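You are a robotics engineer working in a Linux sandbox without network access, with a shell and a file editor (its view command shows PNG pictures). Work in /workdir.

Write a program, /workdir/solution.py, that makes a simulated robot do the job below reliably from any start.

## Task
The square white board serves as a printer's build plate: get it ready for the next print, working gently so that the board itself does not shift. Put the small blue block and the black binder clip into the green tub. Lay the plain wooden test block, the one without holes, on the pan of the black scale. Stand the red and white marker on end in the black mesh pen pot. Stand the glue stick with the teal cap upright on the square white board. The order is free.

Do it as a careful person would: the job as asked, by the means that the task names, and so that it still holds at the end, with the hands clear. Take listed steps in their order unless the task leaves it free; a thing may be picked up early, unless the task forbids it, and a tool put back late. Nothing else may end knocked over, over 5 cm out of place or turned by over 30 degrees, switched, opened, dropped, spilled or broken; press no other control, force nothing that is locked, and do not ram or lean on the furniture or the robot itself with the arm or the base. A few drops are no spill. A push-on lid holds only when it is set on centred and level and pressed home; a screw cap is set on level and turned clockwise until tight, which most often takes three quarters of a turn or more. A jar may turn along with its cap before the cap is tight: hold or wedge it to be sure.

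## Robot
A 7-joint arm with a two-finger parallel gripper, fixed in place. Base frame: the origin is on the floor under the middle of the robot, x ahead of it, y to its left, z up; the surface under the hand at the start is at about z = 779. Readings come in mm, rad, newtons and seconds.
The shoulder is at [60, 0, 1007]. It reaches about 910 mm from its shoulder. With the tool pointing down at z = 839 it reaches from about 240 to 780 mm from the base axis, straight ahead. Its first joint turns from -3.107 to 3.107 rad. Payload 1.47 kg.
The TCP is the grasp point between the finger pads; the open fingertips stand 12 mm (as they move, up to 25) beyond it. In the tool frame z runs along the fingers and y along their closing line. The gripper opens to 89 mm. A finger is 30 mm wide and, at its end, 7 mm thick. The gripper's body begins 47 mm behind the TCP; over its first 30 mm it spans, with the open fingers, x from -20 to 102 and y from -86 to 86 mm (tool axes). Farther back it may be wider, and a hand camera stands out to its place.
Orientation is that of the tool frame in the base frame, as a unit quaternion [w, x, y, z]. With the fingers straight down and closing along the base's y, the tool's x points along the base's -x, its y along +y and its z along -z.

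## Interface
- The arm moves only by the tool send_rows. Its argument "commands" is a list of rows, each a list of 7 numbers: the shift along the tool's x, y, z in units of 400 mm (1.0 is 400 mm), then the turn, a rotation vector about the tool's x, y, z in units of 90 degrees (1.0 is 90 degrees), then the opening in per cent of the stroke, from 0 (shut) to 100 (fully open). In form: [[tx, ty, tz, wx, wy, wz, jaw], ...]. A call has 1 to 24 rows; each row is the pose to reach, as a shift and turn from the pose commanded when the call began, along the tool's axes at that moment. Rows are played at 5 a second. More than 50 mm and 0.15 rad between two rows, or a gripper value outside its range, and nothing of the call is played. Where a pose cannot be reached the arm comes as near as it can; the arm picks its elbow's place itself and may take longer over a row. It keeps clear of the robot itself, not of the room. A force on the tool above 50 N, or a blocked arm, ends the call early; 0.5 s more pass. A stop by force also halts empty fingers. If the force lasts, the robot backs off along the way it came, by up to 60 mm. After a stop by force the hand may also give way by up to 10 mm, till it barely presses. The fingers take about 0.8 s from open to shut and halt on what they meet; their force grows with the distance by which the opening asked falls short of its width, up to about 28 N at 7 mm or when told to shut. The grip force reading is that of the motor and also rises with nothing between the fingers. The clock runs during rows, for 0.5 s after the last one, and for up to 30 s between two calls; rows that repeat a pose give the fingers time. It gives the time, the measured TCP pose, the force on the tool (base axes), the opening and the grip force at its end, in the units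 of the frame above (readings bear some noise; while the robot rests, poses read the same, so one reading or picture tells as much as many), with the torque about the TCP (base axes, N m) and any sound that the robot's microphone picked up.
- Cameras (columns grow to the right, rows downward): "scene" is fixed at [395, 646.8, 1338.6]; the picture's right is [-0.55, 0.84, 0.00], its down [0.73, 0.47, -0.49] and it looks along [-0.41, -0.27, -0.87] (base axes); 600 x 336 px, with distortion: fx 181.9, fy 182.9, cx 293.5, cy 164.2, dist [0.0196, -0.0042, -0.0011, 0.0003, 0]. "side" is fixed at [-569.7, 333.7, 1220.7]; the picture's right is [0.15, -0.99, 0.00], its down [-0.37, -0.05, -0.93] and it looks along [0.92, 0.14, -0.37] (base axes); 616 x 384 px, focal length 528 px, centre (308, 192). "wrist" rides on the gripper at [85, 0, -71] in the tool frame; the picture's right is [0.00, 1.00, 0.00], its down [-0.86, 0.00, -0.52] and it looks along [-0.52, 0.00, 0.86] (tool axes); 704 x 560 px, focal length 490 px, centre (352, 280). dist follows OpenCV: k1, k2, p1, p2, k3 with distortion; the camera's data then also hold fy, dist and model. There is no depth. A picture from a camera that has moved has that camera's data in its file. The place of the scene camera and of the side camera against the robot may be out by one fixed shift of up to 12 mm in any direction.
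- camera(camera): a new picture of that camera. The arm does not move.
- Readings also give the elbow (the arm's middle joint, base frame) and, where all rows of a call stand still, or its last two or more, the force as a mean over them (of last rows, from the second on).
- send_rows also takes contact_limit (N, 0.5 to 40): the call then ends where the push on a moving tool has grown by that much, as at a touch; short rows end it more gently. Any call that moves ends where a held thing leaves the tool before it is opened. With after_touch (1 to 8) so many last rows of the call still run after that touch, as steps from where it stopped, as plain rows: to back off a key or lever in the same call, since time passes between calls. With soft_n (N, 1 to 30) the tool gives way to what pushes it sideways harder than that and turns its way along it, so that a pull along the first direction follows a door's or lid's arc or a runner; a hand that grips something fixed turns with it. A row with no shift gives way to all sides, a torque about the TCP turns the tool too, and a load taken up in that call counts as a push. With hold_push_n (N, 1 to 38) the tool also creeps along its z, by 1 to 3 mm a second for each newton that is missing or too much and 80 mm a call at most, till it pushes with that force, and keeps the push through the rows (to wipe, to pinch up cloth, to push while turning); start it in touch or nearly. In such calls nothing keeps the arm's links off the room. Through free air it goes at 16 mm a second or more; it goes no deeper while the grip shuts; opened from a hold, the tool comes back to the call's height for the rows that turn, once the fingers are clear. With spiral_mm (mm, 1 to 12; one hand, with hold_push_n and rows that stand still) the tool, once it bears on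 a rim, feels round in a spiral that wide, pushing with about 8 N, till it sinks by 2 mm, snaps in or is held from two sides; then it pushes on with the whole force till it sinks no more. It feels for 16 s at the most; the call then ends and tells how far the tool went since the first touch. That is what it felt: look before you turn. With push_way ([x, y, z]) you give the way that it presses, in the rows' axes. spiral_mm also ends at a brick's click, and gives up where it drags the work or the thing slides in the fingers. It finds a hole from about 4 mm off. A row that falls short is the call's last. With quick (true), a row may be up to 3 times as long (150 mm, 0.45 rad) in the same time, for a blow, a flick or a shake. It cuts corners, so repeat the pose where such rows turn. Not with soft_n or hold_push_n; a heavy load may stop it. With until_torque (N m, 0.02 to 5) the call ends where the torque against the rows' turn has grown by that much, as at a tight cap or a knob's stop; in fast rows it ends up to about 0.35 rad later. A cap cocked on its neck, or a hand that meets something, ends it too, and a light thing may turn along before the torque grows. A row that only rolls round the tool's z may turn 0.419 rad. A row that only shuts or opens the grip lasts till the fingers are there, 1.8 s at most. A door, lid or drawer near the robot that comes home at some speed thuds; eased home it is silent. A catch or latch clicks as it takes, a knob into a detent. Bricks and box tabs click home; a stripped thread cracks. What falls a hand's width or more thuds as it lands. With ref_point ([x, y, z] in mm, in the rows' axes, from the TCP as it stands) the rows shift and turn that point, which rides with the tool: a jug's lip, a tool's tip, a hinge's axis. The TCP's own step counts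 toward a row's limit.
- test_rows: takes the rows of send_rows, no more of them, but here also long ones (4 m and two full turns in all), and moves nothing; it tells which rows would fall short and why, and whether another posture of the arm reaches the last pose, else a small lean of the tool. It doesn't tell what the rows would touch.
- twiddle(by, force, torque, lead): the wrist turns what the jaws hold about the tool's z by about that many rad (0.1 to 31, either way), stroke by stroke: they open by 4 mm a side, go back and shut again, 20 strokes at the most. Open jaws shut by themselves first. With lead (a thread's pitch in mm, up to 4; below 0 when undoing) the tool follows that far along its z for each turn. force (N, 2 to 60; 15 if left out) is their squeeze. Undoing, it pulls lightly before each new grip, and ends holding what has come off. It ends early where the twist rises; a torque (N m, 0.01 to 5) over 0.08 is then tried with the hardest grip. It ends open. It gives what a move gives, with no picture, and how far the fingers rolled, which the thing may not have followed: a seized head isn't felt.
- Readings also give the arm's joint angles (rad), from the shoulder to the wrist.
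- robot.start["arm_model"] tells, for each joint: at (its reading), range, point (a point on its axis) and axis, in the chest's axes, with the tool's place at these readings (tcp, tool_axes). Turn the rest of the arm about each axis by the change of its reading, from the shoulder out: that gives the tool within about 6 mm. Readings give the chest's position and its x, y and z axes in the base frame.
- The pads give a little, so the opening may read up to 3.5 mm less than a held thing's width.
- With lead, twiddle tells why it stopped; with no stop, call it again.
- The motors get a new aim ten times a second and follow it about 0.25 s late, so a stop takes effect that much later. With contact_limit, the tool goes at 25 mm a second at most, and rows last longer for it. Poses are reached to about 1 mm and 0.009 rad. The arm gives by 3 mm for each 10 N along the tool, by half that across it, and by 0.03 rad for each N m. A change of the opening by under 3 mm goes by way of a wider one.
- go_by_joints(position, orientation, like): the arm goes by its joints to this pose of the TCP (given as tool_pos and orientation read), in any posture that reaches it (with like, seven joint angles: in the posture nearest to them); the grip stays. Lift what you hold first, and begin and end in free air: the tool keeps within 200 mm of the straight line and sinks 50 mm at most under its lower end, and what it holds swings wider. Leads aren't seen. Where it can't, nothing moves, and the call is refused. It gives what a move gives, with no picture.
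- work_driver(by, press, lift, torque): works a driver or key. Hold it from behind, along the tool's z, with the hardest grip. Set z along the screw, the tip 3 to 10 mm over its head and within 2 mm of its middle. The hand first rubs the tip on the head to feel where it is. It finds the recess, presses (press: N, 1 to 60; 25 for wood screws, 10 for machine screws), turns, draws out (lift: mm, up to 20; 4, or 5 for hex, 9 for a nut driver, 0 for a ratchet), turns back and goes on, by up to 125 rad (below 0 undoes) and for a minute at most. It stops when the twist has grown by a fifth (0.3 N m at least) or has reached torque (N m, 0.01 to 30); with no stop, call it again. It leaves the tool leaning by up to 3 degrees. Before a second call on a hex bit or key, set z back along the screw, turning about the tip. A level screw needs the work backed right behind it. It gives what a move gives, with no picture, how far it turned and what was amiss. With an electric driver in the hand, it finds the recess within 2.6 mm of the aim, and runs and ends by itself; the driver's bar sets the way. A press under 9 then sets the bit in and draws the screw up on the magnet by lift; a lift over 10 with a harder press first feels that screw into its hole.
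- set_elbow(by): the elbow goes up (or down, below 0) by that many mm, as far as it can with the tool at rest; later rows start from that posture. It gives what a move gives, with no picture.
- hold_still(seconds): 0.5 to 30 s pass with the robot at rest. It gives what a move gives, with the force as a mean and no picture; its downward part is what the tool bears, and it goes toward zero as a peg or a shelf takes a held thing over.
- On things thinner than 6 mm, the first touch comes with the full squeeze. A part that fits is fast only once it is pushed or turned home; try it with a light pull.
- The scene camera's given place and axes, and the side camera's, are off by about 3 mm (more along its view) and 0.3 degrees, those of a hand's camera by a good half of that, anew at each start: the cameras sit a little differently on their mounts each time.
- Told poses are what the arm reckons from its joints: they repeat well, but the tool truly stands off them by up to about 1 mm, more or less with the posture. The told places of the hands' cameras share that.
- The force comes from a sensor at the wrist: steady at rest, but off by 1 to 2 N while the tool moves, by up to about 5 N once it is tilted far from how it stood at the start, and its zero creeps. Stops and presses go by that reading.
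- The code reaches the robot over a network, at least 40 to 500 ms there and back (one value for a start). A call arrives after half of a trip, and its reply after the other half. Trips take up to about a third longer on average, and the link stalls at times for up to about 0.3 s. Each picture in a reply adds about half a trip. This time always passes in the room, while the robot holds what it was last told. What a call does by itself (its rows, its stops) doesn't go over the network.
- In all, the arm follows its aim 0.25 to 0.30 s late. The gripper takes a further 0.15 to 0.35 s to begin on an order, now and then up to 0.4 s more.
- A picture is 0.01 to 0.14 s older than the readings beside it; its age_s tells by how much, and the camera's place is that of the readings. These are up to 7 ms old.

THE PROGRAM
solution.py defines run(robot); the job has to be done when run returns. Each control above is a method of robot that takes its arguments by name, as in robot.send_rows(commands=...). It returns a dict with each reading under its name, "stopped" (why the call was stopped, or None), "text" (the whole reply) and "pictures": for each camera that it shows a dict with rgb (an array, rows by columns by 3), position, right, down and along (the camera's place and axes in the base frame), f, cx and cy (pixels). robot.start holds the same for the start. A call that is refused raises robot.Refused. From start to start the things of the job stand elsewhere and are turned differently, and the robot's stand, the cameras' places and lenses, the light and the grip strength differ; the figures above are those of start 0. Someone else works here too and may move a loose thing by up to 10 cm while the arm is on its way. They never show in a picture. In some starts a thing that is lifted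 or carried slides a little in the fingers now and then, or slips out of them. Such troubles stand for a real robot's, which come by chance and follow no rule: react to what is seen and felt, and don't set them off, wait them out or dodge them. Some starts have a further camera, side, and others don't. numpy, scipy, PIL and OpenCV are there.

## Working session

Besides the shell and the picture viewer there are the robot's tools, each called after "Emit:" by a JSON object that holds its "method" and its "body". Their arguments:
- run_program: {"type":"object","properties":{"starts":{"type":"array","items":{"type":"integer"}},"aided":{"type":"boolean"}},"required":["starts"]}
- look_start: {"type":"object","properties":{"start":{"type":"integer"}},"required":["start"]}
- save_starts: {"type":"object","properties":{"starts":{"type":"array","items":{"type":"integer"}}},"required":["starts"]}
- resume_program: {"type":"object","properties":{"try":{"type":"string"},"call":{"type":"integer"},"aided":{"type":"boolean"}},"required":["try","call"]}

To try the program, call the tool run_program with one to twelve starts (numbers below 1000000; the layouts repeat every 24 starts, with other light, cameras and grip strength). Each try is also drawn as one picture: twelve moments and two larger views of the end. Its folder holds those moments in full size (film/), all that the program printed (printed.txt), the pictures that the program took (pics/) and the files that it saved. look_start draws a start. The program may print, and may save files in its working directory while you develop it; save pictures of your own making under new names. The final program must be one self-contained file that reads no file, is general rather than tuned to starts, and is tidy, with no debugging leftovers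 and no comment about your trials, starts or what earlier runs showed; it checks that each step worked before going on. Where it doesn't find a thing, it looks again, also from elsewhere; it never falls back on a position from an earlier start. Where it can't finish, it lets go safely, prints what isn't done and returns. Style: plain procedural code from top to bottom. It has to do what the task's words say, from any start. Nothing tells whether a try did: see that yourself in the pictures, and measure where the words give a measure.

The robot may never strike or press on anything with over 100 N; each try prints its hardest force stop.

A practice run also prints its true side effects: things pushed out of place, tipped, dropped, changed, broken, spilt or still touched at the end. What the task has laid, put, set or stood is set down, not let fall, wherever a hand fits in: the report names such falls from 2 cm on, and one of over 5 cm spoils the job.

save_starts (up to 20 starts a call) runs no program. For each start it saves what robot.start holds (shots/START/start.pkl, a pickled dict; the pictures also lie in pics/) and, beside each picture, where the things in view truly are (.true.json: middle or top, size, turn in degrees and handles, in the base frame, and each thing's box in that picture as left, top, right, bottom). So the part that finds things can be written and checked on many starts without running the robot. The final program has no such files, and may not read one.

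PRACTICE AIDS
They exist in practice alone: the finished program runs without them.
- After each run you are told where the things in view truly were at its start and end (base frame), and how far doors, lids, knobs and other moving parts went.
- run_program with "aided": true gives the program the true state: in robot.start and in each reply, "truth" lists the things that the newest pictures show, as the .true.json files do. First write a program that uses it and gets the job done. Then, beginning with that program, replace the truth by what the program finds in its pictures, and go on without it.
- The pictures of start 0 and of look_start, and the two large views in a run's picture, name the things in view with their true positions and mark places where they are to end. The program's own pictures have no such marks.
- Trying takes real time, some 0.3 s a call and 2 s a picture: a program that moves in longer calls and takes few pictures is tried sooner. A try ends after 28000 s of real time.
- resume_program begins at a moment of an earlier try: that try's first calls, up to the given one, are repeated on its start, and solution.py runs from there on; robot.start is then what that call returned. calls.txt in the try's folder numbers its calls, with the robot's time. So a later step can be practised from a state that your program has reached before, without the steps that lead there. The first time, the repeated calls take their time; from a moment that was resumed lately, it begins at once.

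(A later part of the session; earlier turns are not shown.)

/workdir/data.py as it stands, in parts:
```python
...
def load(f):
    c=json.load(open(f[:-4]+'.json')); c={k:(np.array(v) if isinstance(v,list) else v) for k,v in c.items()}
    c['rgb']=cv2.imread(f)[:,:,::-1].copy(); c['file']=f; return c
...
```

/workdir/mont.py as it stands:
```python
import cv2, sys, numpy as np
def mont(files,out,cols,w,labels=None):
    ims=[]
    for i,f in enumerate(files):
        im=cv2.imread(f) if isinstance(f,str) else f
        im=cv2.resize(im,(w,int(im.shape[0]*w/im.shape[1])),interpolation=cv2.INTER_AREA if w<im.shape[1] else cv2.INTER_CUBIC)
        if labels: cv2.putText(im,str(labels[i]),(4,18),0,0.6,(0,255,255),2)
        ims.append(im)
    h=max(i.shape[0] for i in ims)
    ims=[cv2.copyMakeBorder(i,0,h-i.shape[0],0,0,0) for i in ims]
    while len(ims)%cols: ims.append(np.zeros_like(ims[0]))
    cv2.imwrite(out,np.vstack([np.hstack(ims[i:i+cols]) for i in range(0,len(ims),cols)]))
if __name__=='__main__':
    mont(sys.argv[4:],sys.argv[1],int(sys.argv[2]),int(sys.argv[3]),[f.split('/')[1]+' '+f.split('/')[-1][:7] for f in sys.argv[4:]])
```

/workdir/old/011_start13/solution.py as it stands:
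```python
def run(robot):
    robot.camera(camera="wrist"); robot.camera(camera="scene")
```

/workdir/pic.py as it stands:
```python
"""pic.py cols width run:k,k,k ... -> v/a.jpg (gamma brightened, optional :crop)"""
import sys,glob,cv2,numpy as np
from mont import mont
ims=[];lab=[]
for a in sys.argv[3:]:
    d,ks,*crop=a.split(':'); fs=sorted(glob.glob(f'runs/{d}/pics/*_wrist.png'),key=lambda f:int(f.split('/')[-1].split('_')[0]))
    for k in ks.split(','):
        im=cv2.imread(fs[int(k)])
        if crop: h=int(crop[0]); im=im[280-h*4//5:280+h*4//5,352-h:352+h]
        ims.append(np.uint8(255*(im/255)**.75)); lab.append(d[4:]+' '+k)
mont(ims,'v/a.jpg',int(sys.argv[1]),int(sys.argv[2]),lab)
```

Emit:
{"method": "run_program", "body": {"starts": [261,262,263,264,265,266,267,268,269,270,271,272]}}

```text
start 261: the program ran to its end; ended at 479 s after 334 calls; force stops 0; side effects: none; picture: runs/042_start261/film.png
truly, at the start (base frame, mm): small block eraser middle [198.0, 537.0, 789.0], turned -45.0 degrees; small parts tub middle [-8.0, 600.0, 787.0], turned -104.0 degrees; binder clip middle [226.0, 609.0, 793.0], turned -139.0 degrees; wooden stop block middle [332.0, 629.0, 793.0], turned -45.0 degrees; kitchen scale pan top [182.0, 805.0, 778.0], turned -45.0 degrees; marker pen middle [313.0, 424.0, 794.0], turned -165.0 degrees; pen pot top [392.0, 305.0, 783.0], turned 145.0 degrees; glue stick middle [470.0, 223.0, 827.0], turned -155.0 degrees; square work board middle [327.0, 538.0, 782.0], turned -44.0 degrees; steel ruler middle [158.0, 412.0, 780.0], turned -45.0 degrees; electric pencil sharpener middle [-154.0, 752.0, 840.0], turned -51.0 degrees; shavings bin middle [-172.0, 752.0, 859.0], turned -51.0 degrees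; kitchen scale tare button middle [148.0, 692.0, 779.0], slid to -0.0 (shut 0.0, open 2.0)
truly, at the end (base frame, mm): small block eraser middle [-2.0, 624.0, 768.0], turned 76.0 degrees; small parts tub middle [-9.0, 600.0, 787.0], turned -104.0 degrees; binder clip middle [-13.0, 591.0, 772.0], turned -104.0 degrees; wooden stop block middle [183.0, 805.0, 786.0], turned -75.0 degrees; kitchen scale pan top [182.0, 805.0, 778.0], turned -45.0 degrees; marker pen middle [382.0, 308.0, 850.0], turned -21.0 degrees; pen pot top [392.0, 305.0, 783.0], turned 145.0 degrees; glue stick middle [326.0, 467.0, 833.0], turned -123.0 degrees; square work board middle [327.0, 538.0, 782.0], turned -44.0 degrees; pen pot middle [392.0, 305.0, 828.0], turned 145.0 degrees; sticky note middle [320.0, 529.0, 785.0], turned -39.0 degrees; thick cable connector middle [571.0, 255.0, 788.0], turned 72.0 degrees; steel ruler middle [158.0, 412.0, 780.0], turned -45.0 degrees; unsharpened pencil middle [543.0, 655.0, 820.0], turned -126.0 degrees; unsharpened pencil middle [521.0, 681.0, 820.0], turned -126.0 degrees; unsharpened pencil middle [497.0, 702.0, 820.0], turned -126.0 degrees
truly, parts that move: kitchen scale tare button slides from 0 (shut) to 2 (open) mm: -0 at the start, -0 to -0 on the way, -0 at the end

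start 262: the program ran to its end; ended at 415 s after 296 calls; force stops 0; side effects: none; picture: runs/042_start262/film.png
truly, at the start (base frame, mm): small block eraser middle [233.0, 573.0, 789.0], turned -45.0 degrees; small parts tub middle [62.0, 672.0, 787.0], turned -53.0 degrees; binder clip middle [475.0, 573.0, 793.0], turned -56.0 degrees; wooden stop block middle [367.0, 665.0, 793.0], turned -45.0 degrees; kitchen scale pan top [217.0, 840.0, 778.0], turned -45.0 degrees; marker pen middle [406.0, 474.0, 794.0], turned 73.0 degrees; pen pot top [479.0, 354.0, 783.0], turned -91.0 degrees; glue stick middle [720.0, 522.0, 827.0], turned 71.0 degrees; square work board middle [362.0, 573.0, 782.0], turned -44.0 degrees; pen pot middle [479.0, 354.0, 828.0], turned -91.0 degrees; thick black cable middle [470.0, 144.0, 753.0]; thick cable connector middle [607.0, 291.0, 788.0], turned 72.0 degrees; thin lead connector middle [687.0, 234.0, 784.0], turned 75.0 degrees; thin black lead middle [548.0, 50.0, 727.0]; steel ruler middle [194.0, 447.0, 780.0], turned -44.0 degrees; sticky note middle [355.0, 564.0, 785.0], turned -39.0 degrees
truly, at the end (base frame, mm): small block eraser middle [44.0, 694.0, 768.0], turned -53.0 degrees; small parts tub middle [62.0, 672.0, 787.0], turned -53.0 degrees; binder clip middle [66.0, 666.0, 772.0], turned -53.0 degrees; wooden stop block middle [219.0, 840.0, 786.0], turned -105.0 degrees; kitchen scale pan top [217.0, 840.0, 778.0], turned -45.0 degrees; marker pen middle [473.0, 348.0, 850.0], turned 78.0 degrees; pen pot top [479.0, 354.0, 783.0], turned -91.0 degrees; glue stick middle [361.0, 504.0, 833.0], turned 90.0 degrees; square work board middle [362.0, 573.0, 782.0], turned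 -44.0 degrees; pen pot middle [479.0, 354.0, 828.0], turned -91.0 degrees; sticky note middle [355.0, 564.0, 785.0], turned -39.0 degrees; thick cable connector middle [607.0, 291.0, 788.0], turned 72.0 degrees; steel ruler middle [194.0, 447.0, 780.0], turned -44.0 degrees; unsharpened pencil middle [578.0, 690.0, 820.0], turned -126.0 degrees; unsharpened pencil middle [556.0, 717.0, 820.0], turned -126.0 degrees; unsharpened pencil middle [532.0, 737.0, 820.0], turned -126.0 degrees
truly, parts that move: sharpener rotor turns from 0 (shut) to 360 (open) degrees: -0 at the start, -0 to -0 on the way, -0 at the end; kitchen scale tare button slides from 0 (shut) to 2 (open) mm: -0 at the start, -0 to -0 on the way, -0 at the end

start 263: the program ran to its end; ended at 528 s after 369 calls; force stops 0; side effects: none; picture: runs/042_start263/film.png
truly, at the start (base frame, mm): small block eraser middle [233.0, 573.0, 789.0], turned -45.0 degrees; small parts tub middle [69.0, 642.0, 787.0], turned 61.0 degrees; binder clip middle [467.0, 588.0, 793.0], turned -77.0 degrees; wooden stop block middle [368.0, 665.0, 793.0], turned -45.0 degrees; kitchen scale pan top [218.0, 840.0, 778.0], turned -45.0 degrees; marker pen middle [368.0, 473.0, 794.0], turned 53.0 degrees; pen pot top [385.0, 305.0, 783.0], turned -117.0 degrees; glue stick middle [658.0, 378.0, 827.0], turned -44.0 degrees; square work board middle [362.0, 573.0, 782.0], turned -44.0 degrees; steel ruler middle [194.0, 447.0, 780.0], turned -45.0 degrees; sharpener rotor middle [-119.0, 788.0, 874.0], turned to -0.0 degrees (shut 0.0, open 360.0); small barrel plug middle [-87.0, 743.0, 781.0], turned 39.0 degrees; electric pencil sharpener middle [-119.0, 788.0, 840.0], turned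 -51.0 degrees; shavings bin middle [-137.0, 787.0, 859.0], turned -51.0 degrees; kitchen scale tare button middle [183.0, 728.0, 779.0], slid to -0.0 (shut 0.0, open 2.0)
truly, at the end (base frame, mm): small block eraser middle [83.0, 667.0, 768.0], turned -119.0 degrees; small parts tub middle [69.0, 642.0, 787.0], turned 61.0 degrees; binder clip middle [67.0, 636.0, 772.0], turned -119.0 degrees; wooden stop block middle [218.0, 840.0, 786.0], turned -105.0 degrees; kitchen scale pan top [218.0, 840.0, 778.0], turned -45.0 degrees; marker pen middle [376.0, 308.0, 850.0], turned -100.0 degrees; pen pot top [385.0, 305.0, 783.0], turned -117.0 degrees; glue stick middle [305.0, 512.0, 833.0], turned -12.0 degrees; square work board middle [362.0, 573.0, 782.0], turned -44.0 degrees; pen pot middle [385.0, 305.0, 828.0], turned -117.0 degrees; sticky note middle [355.0, 564.0, 785.0], turned -39.0 degrees; steel ruler middle [194.0, 447.0, 780.0], turned -45.0 degrees; thick cable connector middle [607.0, 290.0, 788.0], turned 72.0 degrees; unsharpened pencil middle [579.0, 690.0, 820.0], turned -126.0 degrees; unsharpened pencil middle [556.0, 717.0, 820.0], turned -126.0 degrees; unsharpened pencil middle [532.0, 737.0, 820.0], turned -126.0 degrees
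truly, parts that move: sharpener rotor turns from 0 (shut) to 360 (open) degrees: -0 at the start, -0 to -0 on the way, -0 at the end; kitchen scale tare button slides from 0 (shut) to 2 (open) mm: -0 at the start, -0 to -0 on the way, -0 at the end

start 264: the program ran to its end; ended at 492 s after 346 calls; force stops 0; side effects: none; picture: runs/042_start264/film.png
truly, at the start (base frame, mm): small block eraser middle [198.0, 537.0, 789.0], turned -45.0 degrees; small parts tub middle [15.0, 655.0, 787.0], turned -110.0 degrees; binder clip middle [341.0, 411.0, 793.0], turned -52.0 degrees; wooden stop block middle [332.0, 629.0, 793.0], turned -45.0 degrees; kitchen scale pan top [182.0, 805.0, 778.0], turned -45.0 degrees; marker pen middle [401.0, 532.0, 794.0], turned 36.0 degrees; pen pot top [413.0, 306.0, 783.0], turned 168.0 degrees; glue stick middle [617.0, 485.0, 827.0], turned 158.0 degrees; square work board middle [327.0, 538.0, 782.0], turned -44.0 degrees; pen pot middle [413.0, 306.0, 828.0], turned 168.0 degrees; steel ruler middle [158.0, 412.0, 780.0], turned -44.0 degrees; sticky note middle [319.0, 529.0, 785.0], turned -39.0 degrees; thick cable connector middle [571.0, 255.0, 788.0], turned 72.0 degrees; thick black cable middle [434.0, 108.0, 753.0]
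truly, at the end (base frame, mm): small block eraser middle [26.0, 681.0, 768.0], turned -110.0 degrees; small parts tub middle [15.0, 655.0, 787.0], turned -110.0 degrees; binder clip middle [14.0, 646.0, 772.0], turned -110.0 degrees; wooden stop block middle [184.0, 804.0, 786.0], turned -75.0 degrees; kitchen scale pan top [182.0, 805.0, 778.0], turned -45.0 degrees; marker pen middle [405.0, 306.0, 850.0], turned -11.0 degrees; pen pot top [413.0, 306.0, 783.0], turned 168.0 degrees; glue stick middle [349.0, 470.0, 833.0], turned 177.0 degrees; square work board middle [327.0, 538.0, 782.0], turned -44.0 degrees; pen pot middle [413.0, 306.0, 828.0], turned 168.0 degrees; sticky note middle [319.0, 529.0, 785.0], turned -39.0 degrees; thick cable connector middle [571.0, 255.0, 788.0], turned 72.0 degrees; unsharpened pencil middle [543.0, 655.0, 820.0], turned -126.0 degrees; steel ruler middle [158.0, 412.0, 780.0], turned -44.0 degrees; unsharpened pencil middle [521.0, 682.0, 820.0], turned -126.0 degrees; unsharpened pencil middle [496.0, 702.0, 820.0], turned -126.0 degrees
truly, parts that move: sharpener rotor turns from 0 (shut) to 360 (open) degrees: -0 at the start, -0 to -0 on the way, -0 at the end; kitchen scale tare button slides from 0 (shut) to 2 (open) mm: -0 at the start, -0 to -0 on the way, -0 at the end

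start 265: the program ran to its end; ended at 462 s after 300 calls; force stops 0; side effects: none; picture: runs/042_start265/film.png
truly, at the start (base frame, mm): small block eraser middle [481.0, 396.0, 789.0], turned -45.0 degrees; small parts tub middle [238.0, 476.0, 787.0], turned -114.0 degrees; binder clip middle [634.0, 236.0, 793.0], turned -30.0 degrees; wooden stop block middle [615.0, 488.0, 793.0], turned -45.0 degrees; kitchen scale pan top [465.0, 663.0, 778.0], turned -45.0 degrees; marker pen middle [694.0, 357.0, 794.0], turned -86.0 degrees; pen pot top [615.0, 24.0, 783.0], turned 124.0 degrees; glue stick middle [816.0, 160.0, 827.0], turned -135.0 degrees; square work board middle [610.0, 397.0, 782.0], turned -44.0 degrees; steel ruler middle [441.0, 270.0, 780.0], turned -44.0 degrees; sticky note middle [602.0, 388.0, 785.0], turned -39.0 degrees; kitchen scale tare button middle [430.0, 551.0, 779.0], slid to -0.0 (shut 0.0, open 2.0); kitchen scale middle [452.0, 651.0, 769.0], turned -45.0 degrees; electric pencil sharpener middle [128.0, 611.0, 840.0], turned -51.0 degrees
truly, at the end (base frame, mm): small block eraser middle [250.0, 502.0, 768.0], turned 66.0 degrees; small parts tub middle [238.0, 477.0, 787.0], turned -114.0 degrees; binder clip middle [237.0, 470.0, 772.0], turned 67.0 degrees; wooden stop block middle [467.0, 664.0, 786.0], turned 28.0 degrees; kitchen scale pan top [465.0, 663.0, 778.0], turned -45.0 degrees; marker pen middle [608.0, 32.0, 850.0], turned -42.0 degrees; pen pot top [615.0, 24.0, 783.0], turned 124.0 degrees; glue stick middle [652.0, 369.0, 833.0], turned -113.0 degrees; square work board middle [610.0, 397.0, 782.0], turned -44.0 degrees; sticky note middle [602.0, 388.0, 785.0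], turned -39.0 degrees; pen pot middle [615.0, 24.0, 828.0], turned 124.0 degrees; unsharpened pencil middle [826.0, 513.0, 820.0], turned -126.0 degrees; thick cable connector middle [854.0, 114.0, 788.0], turned 72.0 degrees; steel ruler middle [441.0, 270.0, 780.0], turned -44.0 degrees; unsharpened pencil middle [804.0, 540.0, 820.0], turned -126.0 degrees; unsharpened pencil middle [779.0, 561.0, 820.0], turned -126.0 degrees
truly, parts that move: kitchen scale tare button slides from 0 (shut) to 2 (open) mm: -0 at the start, -0 to -0 on the way, -0 at the end; bin handle turns from 0 (shut) to 150 (open) degrees: -0 at the start, -0 to -0 on the way, -0 at the end; clamp lever turns from -3 (shut) to 75 (open) degrees: -3 at the start, -3 to -3 on the way, -3 at the end

start 266: the program ran to its end; ended at 434 s after 300 calls; force stops 0; side effects: none; picture: runs/042_start266/film.png
truly, at the start (base frame, mm): small block eraser middle [520.0, 240.0, 789.0], turned -90.0 degrees; small parts tub middle [434.0, 468.0, 787.0], turned 112.0 degrees; binder clip middle [563.0, 88.0, 793.0], turned 83.0 degrees; wooden stop block middle [680.0, 210.0, 793.0], turned -90.0 degrees; kitchen scale pan top [698.0, 440.0, 778.0], turned -90.0 degrees; marker pen middle [634.0, 36.0, 794.0], turned -179.0 degrees; pen pot top [426.0, -105.0, 783.0], turned 83.0 degrees; glue stick middle [705.0, -47.0, 827.0], turned 39.0 degrees; square work board middle [612.0, 149.0, 782.0], turned -89.0 degrees; steel ruler middle [403.0, 179.0, 780.0], turned -90.0 degrees; kitchen scale tare button middle [594.0, 385.0, 779.0], slid to -0.0 (shut 0.0, open 2.0); sticky note middle [600.0, 148.0, 785.0], turned -84.0 degrees; small barrel plug middle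 [414.0, 587.0, 781.0], turned -6.0 degrees; electric pencil sharpener middle [423.0, 641.0, 840.0], turned -96.0 degrees
truly, at the end (base frame, mm): small block eraser middle [423.0, 495.0, 768.0], turned -68.0 degrees; small parts tub middle [434.0, 468.0, 787.0], turned 112.0 degrees; binder clip middle [438.0, 462.0, 772.0], turned 112.0 degrees; wooden stop block middle [699.0, 440.0, 786.0], turned -105.0 degrees; kitchen scale pan top [698.0, 440.0, 778.0], turned -90.0 degrees; marker pen middle [425.0, -113.0, 850.0], turned 75.0 degrees; pen pot top [426.0, -105.0, 783.0], turned 83.0 degrees; glue stick middle [637.0, 97.0, 833.0], turned 56.0 degrees; square work board middle [612.0, 149.0, 782.0], turned -89.0 degrees; sticky note middle [600.0, 148.0, 785.0], turned -84.0 degrees; unsharpened pencil middle [847.0, 79.0, 820.0], turned -171.0 degrees; pen pot middle [426.0, -105.0, 828.0], turned 83.0 degrees; unsharpened pencil middle [850.0, 113.0, 820.0], turned -171.0 degrees; unsharpened pencil middle [848.0, 145.0, 820.0], turned -171.0 degrees; thick cable connector middle [584.0, -224.0, 788.0], turned 27.0 degrees; unsharpened pencil middle [847.0, 176.0, 820.0], turned -171.0 degrees
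truly, parts that move: kitchen scale tare button slides from 0 (shut) to 2 (open) mm: -0 at the start, -0 to -0 on the way, -0 at the end

start 267: the program ran to its end; ended at 514 s after 311 calls; force stops 0; side effects: none; picture: runs/042_start267/film.png
truly, at the start (base frame, mm): small block eraser middle [198.0, 537.0, 789.0], turned -45.0 degrees; small parts tub middle [-15.0, 603.0, 787.0], turned -178.0 degrees; binder clip middle [423.0, 544.0, 793.0], turned 68.0 degrees; wooden stop block middle [332.0, 629.0, 793.0], turned -45.0 degrees; kitchen scale pan top [182.0, 805.0, 778.0], turned -45.0 degrees; marker pen middle [336.0, 406.0, 794.0], turned -140.0 degrees; pen pot top [506.0, 395.0, 783.0], turned 125.0 degrees; glue stick middle [517.0, 282.0, 827.0], turned 135.0 degrees; square work board middle [327.0, 538.0, 782.0], turned -44.0 degrees; steel ruler middle [158.0, 412.0, 780.0], turned -44.0 degrees; sticky note middle [319.0, 529.0, 785.0], turned -39.0 degrees; pen pot middle [506.0, 395.0, 828.0], turned 125.0 degrees
truly, at the end (base frame, mm): small block eraser middle [-44.0, 601.0, 768.0], turned 2.0 degrees; small parts tub middle [-15.0, 604.0, 787.0], turned -178.0 degrees; binder clip middle [-7.0, 602.0, 772.0], turned -178.0 degrees; wooden stop block middle [183.0, 805.0, 786.0], turned -76.0 degrees; kitchen scale pan top [182.0, 805.0, 778.0], turned -45.0 degrees; marker pen middle [498.0, 394.0, 850.0], turned 9.0 degrees; pen pot top [506.0, 395.0, 783.0], turned 125.0 degrees; glue stick middle [338.0, 457.0, 833.0], turned 162.0 degrees; square work board middle [327.0, 538.0, 782.0], turned -44.0 degrees; pen pot middle [506.0, 395.0, 828.0], turned 125.0 degrees; sticky note middle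 [319.0, 529.0, 785.0], turned -39.0 degrees; thick cable connector middle [571.0, 255.0, 788.0], turned 72.0 degrees; steel ruler middle [158.0, 412.0, 780.0], turned -44.0 degrees; unsharpened pencil middle [543.0, 655.0, 820.0], turned -126.0 degrees; unsharpened pencil middle [521.0, 682.0, 820.0], turned -126.0 degrees; unsharpened pencil middle [496.0, 702.0, 820.0], turned -126.0 degrees
truly, parts that move: kitchen scale tare button slides from 0 (shut) to 2 (open) mm: -0 at the start, -0 to -0 on the way, -0 at the end

start 268: the program ran to its end; ended at 436 s after 292 calls; force stops 0; side effects: none; picture: runs/042_start268/film.png
truly, at the start (base frame, mm): small block eraser middle [233.0, 573.0, 789.0], turned -45.0 degrees; small parts tub middle [41.0, 610.0, 787.0], turned 56.0 degrees; binder clip middle [462.0, 533.0, 793.0], turned -109.0 degrees; wooden stop block middle [367.0, 665.0, 793.0], turned -45.0 degrees; kitchen scale pan top [217.0, 840.0, 778.0], turned -45.0 degrees; marker pen middle [390.0, 434.0, 794.0], turned -98.0 degrees; pen pot top [503.0, 317.0, 783.0], turned 15.0 degrees; glue stick middle [590.0, 501.0, 827.0], turned 68.0 degrees; square work board middle [362.0, 573.0, 782.0], turned -44.0 degrees; pen pot middle [503.0, 317.0, 828.0], turned 15.0 degrees; thick black cable middle [470.0, 144.0, 753.0]; thick cable connector middle [607.0, 291.0, 788.0], turned 72.0 degrees; steel ruler middle [194.0, 447.0, 780.0], turned -44.0 degrees; sticky note middle [355.0, 564.0, 785.0], turned -39.0 degrees
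truly, at the end (base frame, mm): small block eraser middle [58.0, 634.0, 768.0], turned -123.0 degrees; small parts tub middle [41.0, 610.0, 787.0], turned 56.0 degrees; binder clip middle [35.0, 605.0, 772.0], turned -125.0 degrees; wooden stop block middle [218.0, 839.0, 786.0], turned -90.0 degrees; kitchen scale pan top [217.0, 840.0, 778.0], turned -45.0 degrees; marker pen middle [499.0, 309.0, 850.0], turned 70.0 degrees; pen pot top [503.0, 317.0, 783.0], turned 15.0 degrees; glue stick middle [397.0, 535.0, 833.0], turned 83.0 degrees; square work board middle [362.0, 573.0, 782.0], turned -44.0 degrees; pen pot middle [503.0, 317.0, 828.0], turned 15.0 degrees; sticky note middle [355.0, 564.0, 785.0], turned -39.0 degrees; unsharpened pencil middle [578.0, 690.0, 820.0], turned -126.0 degrees; thick cable connector middle [607.0, 291.0, 788.0], turned 72.0 degrees; unsharpened pencil middle [556.0, 717.0, 820.0], turned -126.0 degrees; unsharpened pencil middle [532.0, 737.0, 820.0], turned -126.0 degrees; unsharpened pencil middle [509.0, 759.0, 820.0], turned -126.0 degrees
truly, parts that move: sharpener rotor turns from 0 (shut) to 360 (open) degrees: -0 at the start, -0 to -0 on the way, -0 at the end; kitchen scale tare button slides from 0 (shut) to 2 (open) mm: -0 at the start, -0 to -0 on the way, -0 at the end

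start 269: the program ran to its end; ended at 447 s after 333 calls; force stops 0; side effects: none; picture: runs/042_start269/film.png
truly, at the start (base frame, mm): small block eraser middle [268.0, 538.0, 789.0], turned -45.0 degrees; small parts tub middle [89.0, 662.0, 787.0], turned -88.0 degrees; binder clip middle [322.0, 490.0, 793.0], turned 57.0 degrees; wooden stop block middle [403.0, 629.0, 793.0], turned -45.0 degrees; kitchen scale pan top [253.0, 805.0, 778.0], turned -45.0 degrees; marker pen middle [452.0, 485.0, 794.0], turned 84.0 degrees; pen pot top [441.0, 218.0, 783.0], turned 8.0 degrees; glue stick middle [729.0, 386.0, 827.0], turned 82.0 degrees; square work board middle [398.0, 538.0, 782.0], turned -44.0 degrees; steel ruler middle [229.0, 412.0, 780.0], turned -44.0 degrees; pen pot middle [441.0, 218.0, 828.0], turned 8.0 degrees; sticky note middle [390.0, 529.0, 785.0], turned -39.0 degrees; thick black cable middle [505.0, 108.0, 753.0]; thick cable connector middle [642.0, 255.0, 788.0], turned 72.0 degrees
truly, at the end (base frame, mm): small block eraser middle [87.0, 692.0, 768.0], turned -88.0 degrees; small parts tub middle [89.0, 662.0, 787.0], turned -88.0 degrees; binder clip middle [91.0, 655.0, 772.0], turned 93.0 degrees; wooden stop block middle [254.0, 804.0, 786.0], turned -90.0 degrees; kitchen scale pan top [253.0, 805.0, 778.0], turned -45.0 degrees; marker pen middle [434.0, 226.0, 850.0], turned -50.0 degrees; pen pot top [441.0, 218.0, 783.0], turned 8.0 degrees; glue stick middle [362.0, 481.0, 833.0], turned 111.0 degrees; square work board middle [398.0, 538.0, 782.0], turned -44.0 degrees; sticky note middle [390.0, 529.0, 785.0], turned -39.0 degrees; pen pot middle [441.0, 218.0, 828.0], turned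 8.0 degrees; steel ruler middle [229.0, 412.0, 780.0], turned -44.0 degrees; thick cable connector middle [642.0, 255.0, 788.0], turned 72.0 degrees; unsharpened pencil middle [614.0, 655.0, 820.0], turned -126.0 degrees; unsharpened pencil middle [591.0, 682.0, 820.0], turned -126.0 degrees; unsharpened pencil middle [567.0, 702.0, 820.0], turned -126.0 degrees
truly, parts that move: kitchen scale tare button slides from 0 (shut) to 2 (open) mm: -0 at the start, -0 to -0 on the way, -0 at the end; bin handle turns from 0 (shut) to 150 (open) degrees: -0 at the start, -0 to -0 on the way, -0 at the end

start 270: the program ran to its end; ended at 433 s after 300 calls; force stops 0; side effects: none; picture: runs/042_start270/film.png
truly, at the start (base frame, mm): small block eraser middle [410.0, 467.0, 789.0], turned -45.0 degrees; small parts tub middle [150.0, 531.0, 787.0], turned -106.0 degrees; binder clip middle [423.0, 539.0, 793.0], turned 139.0 degrees; wooden stop block middle [544.0, 559.0, 793.0], turned -45.0 degrees; kitchen scale pan top [394.0, 734.0, 778.0], turned -45.0 degrees; marker pen middle [614.0, 429.0, 794.0], turned -124.0 degrees; pen pot top [601.0, 163.0, 783.0], turned 133.0 degrees; glue stick middle [645.0, 262.0, 827.0], turned -65.0 degrees; square work board middle [539.0, 467.0, 782.0], turned -44.0 degrees; steel ruler middle [370.0, 341.0, 780.0], turned -44.0 degrees; pen pot middle [601.0, 163.0, 828.0], turned 133.0 degrees
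truly, at the end (base frame, mm): small block eraser middle [157.0, 558.0, 768.0], turned -106.0 degrees; small parts tub middle [151.0, 532.0, 787.0], turned -106.0 degrees; binder clip middle [151.0, 524.0, 772.0], turned 74.0 degrees; wooden stop block middle [394.0, 734.0, 786.0], turned -88.0 degrees; kitchen scale pan top [394.0, 734.0, 778.0], turned -45.0 degrees; marker pen middle [595.0, 173.0, 850.0], turned -58.0 degrees; pen pot top [601.0, 163.0, 783.0], turned 133.0 degrees; glue stick middle [503.0, 407.0, 833.0], turned -34.0 degrees; square work board middle [539.0, 467.0, 782.0], turned -44.0 degrees; pen pot middle [601.0, 163.0, 828.0], turned 133.0 degrees; sticky note middle [532.0, 458.0, 785.0], turned -39.0 degrees; steel ruler middle [370.0, 341.0, 780.0], turned -44.0 degrees; thick cable connector middle [784.0, 185.0, 788.0], turned 72.0 degrees; unsharpened pencil middle [755.0, 584.0, 820.0], turned -126.0 degrees; unsharpened pencil middle [733.0, 611.0, 820.0], turned -126.0 degrees; unsharpened pencil middle [709.0, 631.0, 820.0], turned -126.0 degrees
truly, parts that move: kitchen scale tare button slides from 0 (shut) to 2 (open) mm: -0 at the start, -0 to -0 on the way, -0 at the end

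start 271: the program ran to its end; ended at 458 s after 311 calls; force stops 0; side effects: none; picture: runs/042_start271/film.png
truly, at the start (base frame, mm): small block eraser middle [198.0, 537.0, 789.0], turned -45.0 degrees; small parts tub middle [-9.0, 631.0, 787.0], turned -92.0 degrees; binder clip middle [363.0, 375.0, 793.0], turned 140.0 degrees; wooden stop block middle [332.0, 629.0, 793.0], turned -45.0 degrees; kitchen scale pan top [182.0, 805.0, 778.0], turned -45.0 degrees; marker pen middle [432.0, 506.0, 794.0], turned 101.0 degrees; pen pot top [420.0, 252.0, 783.0], turned 161.0 degrees; glue stick middle [317.0, 209.0, 827.0], turned -58.0 degrees; square work board middle [327.0, 538.0, 782.0], turned -44.0 degrees; steel ruler middle [158.0, 412.0, 780.0], turned -45.0 degrees; small barrel plug middle [-122.0, 708.0, 781.0], turned 39.0 degrees; kitchen scale tare button middle [148.0, 692.0, 779.0], slid to -0.0 (shut 0.0, open 2.0); electric pencil sharpener middle [-154.0, 752.0, 840.0], turned -51.0 degrees; sticky note middle [320.0, 529.0, 785.0], turned -39.0 degrees
truly, at the end (base frame, mm): small block eraser middle [-9.0, 660.0, 768.0], turned 88.0 degrees; small parts tub middle [-9.0, 632.0, 787.0], turned -92.0 degrees; binder clip middle [-9.0, 625.0, 772.0], turned 88.0 degrees; wooden stop block middle [182.0, 803.0, 786.0], turned -76.0 degrees; kitchen scale pan top [182.0, 805.0, 778.0], turned -45.0 degrees; marker pen middle [411.0, 260.0, 850.0], turned -35.0 degrees; pen pot top [420.0, 252.0, 783.0], turned 161.0 degrees; glue stick middle [271.0, 496.0, 833.0], turned -94.0 degrees; square work board middle [327.0, 538.0, 782.0], turned -44.0 degrees; sticky note middle [320.0, 529.0, 785.0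], turned -39.0 degrees; pen pot middle [420.0, 252.0, 828.0], turned 161.0 degrees; steel ruler middle [158.0, 412.0, 780.0], turned -45.0 degrees; unsharpened pencil middle [543.0, 655.0, 820.0], turned -126.0 degrees; unsharpened pencil middle [521.0, 681.0, 820.0], turned -126.0 degrees; unsharpened pencil middle [497.0, 702.0, 820.0], turned -126.0 degrees; unsharpened pencil middle [474.0, 723.0, 820.0], turned -126.0 degrees
truly, parts that move: kitchen scale tare button slides from 0 (shut) to 2 (open) mm: -0 at the start, -0 to -0 on the way, -0 at the end

start 272: the program ran to its end; ended at 452 s after 328 calls; force stops 0; side effects: none; picture: runs/042_start272/film.png
truly, at the start (base frame, mm): small block eraser middle [198.0, 537.0, 789.0], turned -45.0 degrees; small parts tub middle [14.0, 669.0, 787.0], turned -47.0 degrees; binder clip middle [272.0, 497.0, 793.0], turned -138.0 degrees; wooden stop block middle [332.0, 629.0, 793.0], turned -45.0 degrees; kitchen scale pan top [182.0, 805.0, 778.0], turned -45.0 degrees; marker pen middle [413.0, 492.0, 794.0], turned 32.0 degrees; pen pot top [306.0, 257.0, 783.0], turned -60.0 degrees; glue stick middle [588.0, 532.0, 827.0], turned -121.0 degrees; square work board middle [327.0, 538.0, 782.0], turned -44.0 degrees; pen pot middle [306.0, 257.0, 828.0], turned -60.0 degrees; sticky note middle [319.0, 529.0, 785.0], turned -39.0 degrees; steel ruler middle [158.0, 412.0, 780.0], turned -44.0 degrees; thick cable connector middle [571.0, 255.0, 788.0], turned 72.0 degrees; unsharpened pencil middle [543.0, 655.0, 820.0], turned -126.0 degrees; unsharpened pencil middle [521.0, 682.0, 820.0], turned -126.0 degrees; unsharpened pencil middle [496.0, 702.0, 820.0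], turned -126.0 degrees
truly, at the end (base frame, mm): small block eraser middle [-5.0, 688.0, 768.0], turned -47.0 degrees; small parts tub middle [14.0, 669.0, 787.0], turned -47.0 degrees; binder clip middle [16.0, 660.0, 772.0], turned -47.0 degrees; wooden stop block middle [183.0, 804.0, 786.0], turned -75.0 degrees; kitchen scale pan top [182.0, 805.0, 778.0], turned -45.0 degrees; marker pen middle [308.0, 246.0, 850.0], turned 118.0 degrees; pen pot top [306.0, 257.0, 783.0], turned -60.0 degrees; glue stick middle [295.0, 479.0, 833.0], turned -101.0 degrees; square work board middle [327.0, 538.0, 782.0], turned -44.0 degrees; pen pot middle [306.0, 257.0, 828.0], turned -60.0 degrees; sticky note middle [319.0, 529.0, 785.0], turned -39.0 degrees; steel ruler middle [158.0, 412.0, 780.0], turned -44.0 degrees; thick cable connector middle [571.0, 255.0, 788.0], turned 72.0 degrees; unsharpened pencil middle [543.0, 655.0, 820.0], turned -126.0 degrees; unsharpened pencil middle [521.0, 682.0, 820.0], turned -126.0 degrees; unsharpened pencil middle [496.0, 702.0, 820.0], turned -126.0 degrees
truly, parts that move: sharpener rotor turns from 0 (shut) to 360 (open) degrees: -0 at the start, -0 to -0 on the way, -0 at the end; kitchen scale tare button slides from 0 (shut) to 2 (open) mm: -0 at the start, -0 to -0 on the way, -0 at the end
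```

```bash
cd /workdir && cat > lows.py <<'EOF'
"""lows.py NNN: the pictures taken with the fingers round a thing"""
import glob,json,sys,numpy as np
for d in sorted(glob.glob(f'runs/{sys.argv[1]}_*')):
    fs=sorted(glob.glob(d+'/pics/*_wrist.json'),key=lambda f:int(f.split('/')[-1].split('_')[0]))
    J=[json.load(open(f)) for f in fs]; out=[]
    for k in range(1,len(J)):
        a,b=[np.array(J[i]['position']) for i in (k-1,k)]
        if np.linalg.norm((a-b)[:2])<6 and 50<a[2]-b[2]<72:
            j=J[k]; dn,al=np.array(j['down']),np.array(j['along']); x=-.857*dn-.515*al; z=-.515*dn+.857*al
            t=b-85*x+71*z; out.append(f'{k}({t[0]:.0f},{t[1]:.0f},{t[2]:.0f})')
    print(d[-3:],len(out),' '.join(out))
EOF
python lows.py 042
```

```text
261 6 21(216,616,811) 27(255,562,811) 37(198,535,812) 48(341,617,814) 59(358,433,813) 70(469,221,860)
262 5 21(463,563,810) 31(232,573,811) 41(379,653,815) 51(417,520,812) 62(713,519,858)
263 7 26(467,532,811) 36(232,572,811) 46(379,653,815) 56(395,512,813) 68(425,523,813) 79(655,376,859) 84(438,467,867)
264 5 21(330,401,813) 31(200,536,812) 50(441,560,813) 66(365,608,814) 75(617,482,860)
265 5 21(628,224,811) 31(481,397,812) 41(608,493,820) 51(700,310,813) 62(814,159,860)
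266 5 21(577,84,814) 31(520,239,812) 41(681,200,814) 51(586,31,814) 62(706,-48,860)
267 5 26(416,481,810) 36(200,536,812) 46(344,620,814) 56(376,434,813) 67(518,280,860)
268 5 21(450,536,810) 31(233,572,812) 41(379,652,814) 51(398,481,812) 62(587,500,860)
269 6 21(331,482,811) 31(267,539,812) 37(278,486,812) 47(410,622,814) 58(443,436,813) 69(724,384,859)
270 5 21(431,549,810) 31(408,468,811) 41(549,548,819) 51(585,389,813) 62(642,263,860)
271 5 21(370,387,811) 31(197,537,812) 42(340,620,814) 53(439,458,813) 64(318,207,860)
272 6 21(263,503,810) 31(197,536,812) 37(218,460,811) 48(341,618,814) 59(371,466,812) 70(583,528,859)
```

View /workdir/runs/042_start263/film.png

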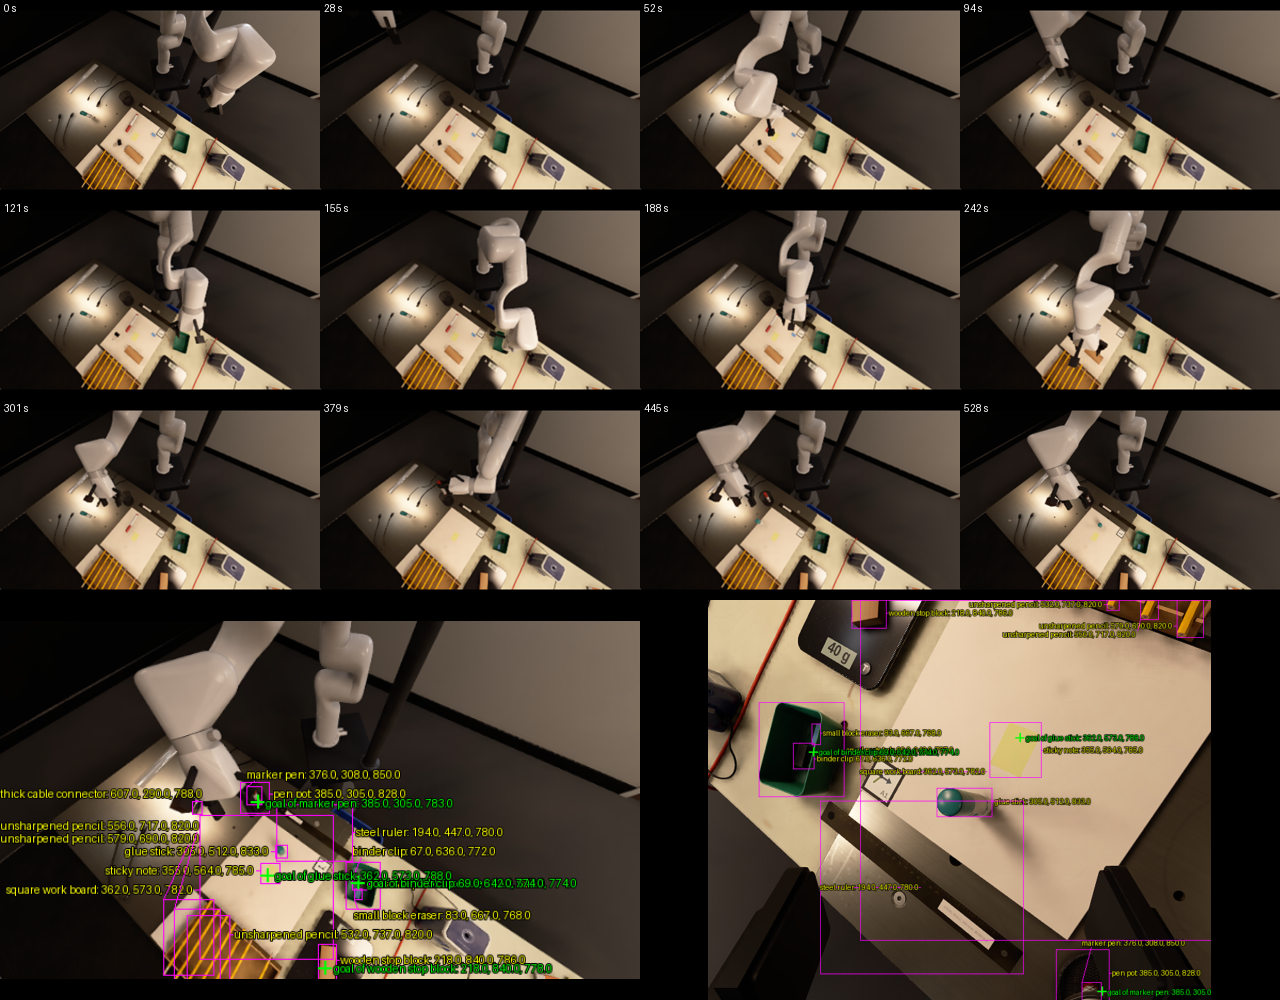

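```bash
cd /workdir && python pic.py 5 250 042_start261:21 042_start263:56,79 042_start269:31 042_start272:31 042_start261:24 042_start263:65,81 042_start269:34 042_start272:34; python - <<'EOF'
for d,k in (('261',21),('263',56),('263',79),('269',31),('272',31),('262',31)):
    L=[l.split() for l in open(f'/workdir/runs/042_start{d}/calls.txt')]
    i=[n for n,l in enumerate(L) if l[3]=='camera'][k-1]
    print(d,k,' '.join(f"{l[3][0]}{float(l[1])-float(p[1]):.1f}" for p,l in zip(L[i:i+15],L[i+1:i+16])))
EOF
```

```text
261 21 s1.6 t0.3 s5.5 t0.2 s2.2 c0.2 t0.3 s2.2 c0.2 t0.4 s2.5 c0.2 t0.9 s2.2 c0.2
263 56 s1.9 s1.6 t0.5 s3.6 t0.2 s3.2 c0.3 t0.5 s2.2 c0.2 s1.3 g2.2 t0.3 s2.0 c0.2
263 79 s2.0 s1.7 t0.5 s4.6 t0.3 s2.0 c0.2 t0.4 s2.0 c0.3 t0.4 s2.0 c0.3 t1.4 s2.6
269 31 s2.3 t0.1 s5.4 t0.1 s1.7 c0.1 t0.2 s2.1 c0.1 t0.2 s2.6 c0.1 t0.2 s1.8 c0.1
272 31 s1.6 t0.2 s5.5 t0.1 s1.9 c0.1 t0.3 s1.9 c0.1 t0.3 s2.5 c0.1 t0.3 s2.0 c0.2
262 31 s1.9 s1.5 t0.2 s2.1 t0.3 s3.9 s4.3 s1.7 s1.5 t0.2 s5.5 t0.2 s2.1 c0.1 t0.3
```

View /workdir/v/a.jpg

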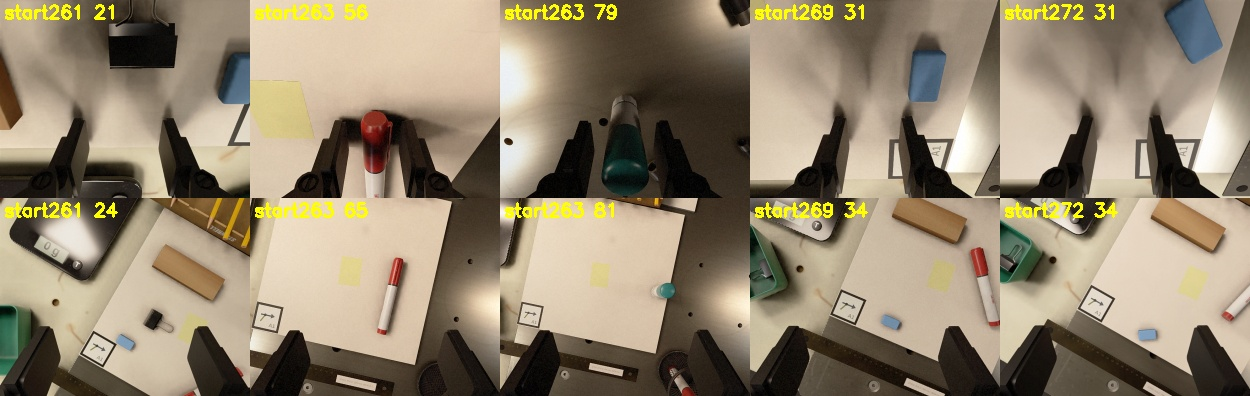

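```bash
cd /workdir && grep -n -i -E "LOG|CHECK|truth|open\(|trial|start [0-9]|runs/|pickle|imwrite|TODO" solution.py; grep -n "print(\|^import\|^from" solution.py; sed -n '/^def bring_home/,$p' solution.py
```

```text
260:    """Add log brightness, redness and blueness, with `white` taken as neutral."""
261:    logs = np.log(blur(picture["rgb"], 0.8) * np.float32(200 / white) + 10)
262:    picture["light"] = logs.mean(2)
263:    picture["red"] = logs[..., 0] - logs[..., 1]
264:    picture["blue"] = logs[..., 2] - logs[..., 1]
301:        ground = cv2.morphologyEx(cv2.convertScaleAbs(light, alpha=40), cv2.MORPH_CLOSE, disc(40 * millimetre)) / 40
305:    masks = [cv2.morphologyEx(np.uint8(mask) & picture["free"], cv2.MORPH_OPEN, speck) for mask in masks]
307:        masks = [cv2.morphologyEx(mask, cv2.MORPH_CLOSE, disc(5 * millimetre)) for mask in masks]
964:    joined = cv2.morphologyEx(np.uint8(votes > 0), cv2.MORPH_CLOSE, np.ones((23, 23)))
7:import contextlib
8:import itertools
10:import cv2
11:import numpy as np
12:from scipy.optimize import least_squares
13:from scipy.spatial.transform import Rotation
1475:        print("The robot refused a move:", refusal)
1480:        print("Not done:", LABELS[name])
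def bring_home(job, name, insist):
    """Move the thing to its home, starting over when it is moved, missed or slips; whether it is there.

    One that is hemmed in is left for later.  With `insist` it is slid clear, or else taken with
    little room round the hand and the arm folded as tightly as need be.
    """
    last, drags, walled_in = None, 0, HOMES[name] in VESSELS
    for _ in range(10):
        job["limits"] = JOINT_HIGH
        home_found = find_bare_spots(job) if name == "glue" else find(job, HOMES[name])
        if not (home_found and find(job, name)):
            return False
        if walled_in and mapped_at_home(job, name):
            return True
        plan = plan_move(job, name, room=4)
        if plan is None and insist:
            if drags < 5 and drag_clear(job, name):
                drags += 1
                continue
            job["limits"] = FOLDED_HIGH
            plan = plan_move(job, name, room=1)
        if plan is None:
            return False
        # If the last attempt was broken off and yet nothing has moved, the light may have fooled a close look.
        spot = middle(name, job["things"][name])
        plan["wary"], last = last is None or np.linalg.norm(spot - last) > 5, spot
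        if pick_up(job, name, plan):
            rests = set_down(job, name, plan)
            if job["held"]:
                put_back(job, plan["grasp"])
            elif (rests or walled_in) and is_home(job, name):
                return True
    return False


def work_through(job):
    """Clear the board, coming back to what others were in the way of, then fetch the glue stick."""
    for insist, name in itertools.product((False, True), HOMES):
        if name in job["undone"] and (insist or name != "glue") and bring_home(job, name, insist):
            job["undone"].remove(name)


def run(robot):
    job = {
        "robot": robot,
        "arm": {key: np.array(value) for key, value in robot.start["arm_model"].items()},
        "chest": np.array(robot.start["chest position"]),
        "limits": JOINT_HIGH,               # how far the joints may turn
        "white": np.full(3, 200.0),         # the board's colour in the pictures
        "trim": np.zeros(3),                # how far the camera sits off its told place
        "things": {},                       # their poses by name
        "clutter": np.empty((0, 3)),        # points on other things that the hand must miss
        "blocked": [],                      # where the fingertips have met something in their way
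        "held": None,                       # (name, pose in the hand)
        "jaw": STROKE,                      # the opening that is asked for
        "undone": list(HOMES),
    }
    note(job, robot.start)
    try:
        if survey(job):
            for _ in range(2):
                work_through(job)
                job["undone"] = [name for name in HOMES if not is_home(job, name)]
                if not job["undone"]:
                    break
    except robot.Refused as refusal:
        print("The robot refused a move:", refusal)
        if job["held"]:
            with contextlib.suppress(robot.Refused):
                put_back(job, job["tool"])
    for name in job["undone"]:
        print("Not done:", LABELS[name])
```

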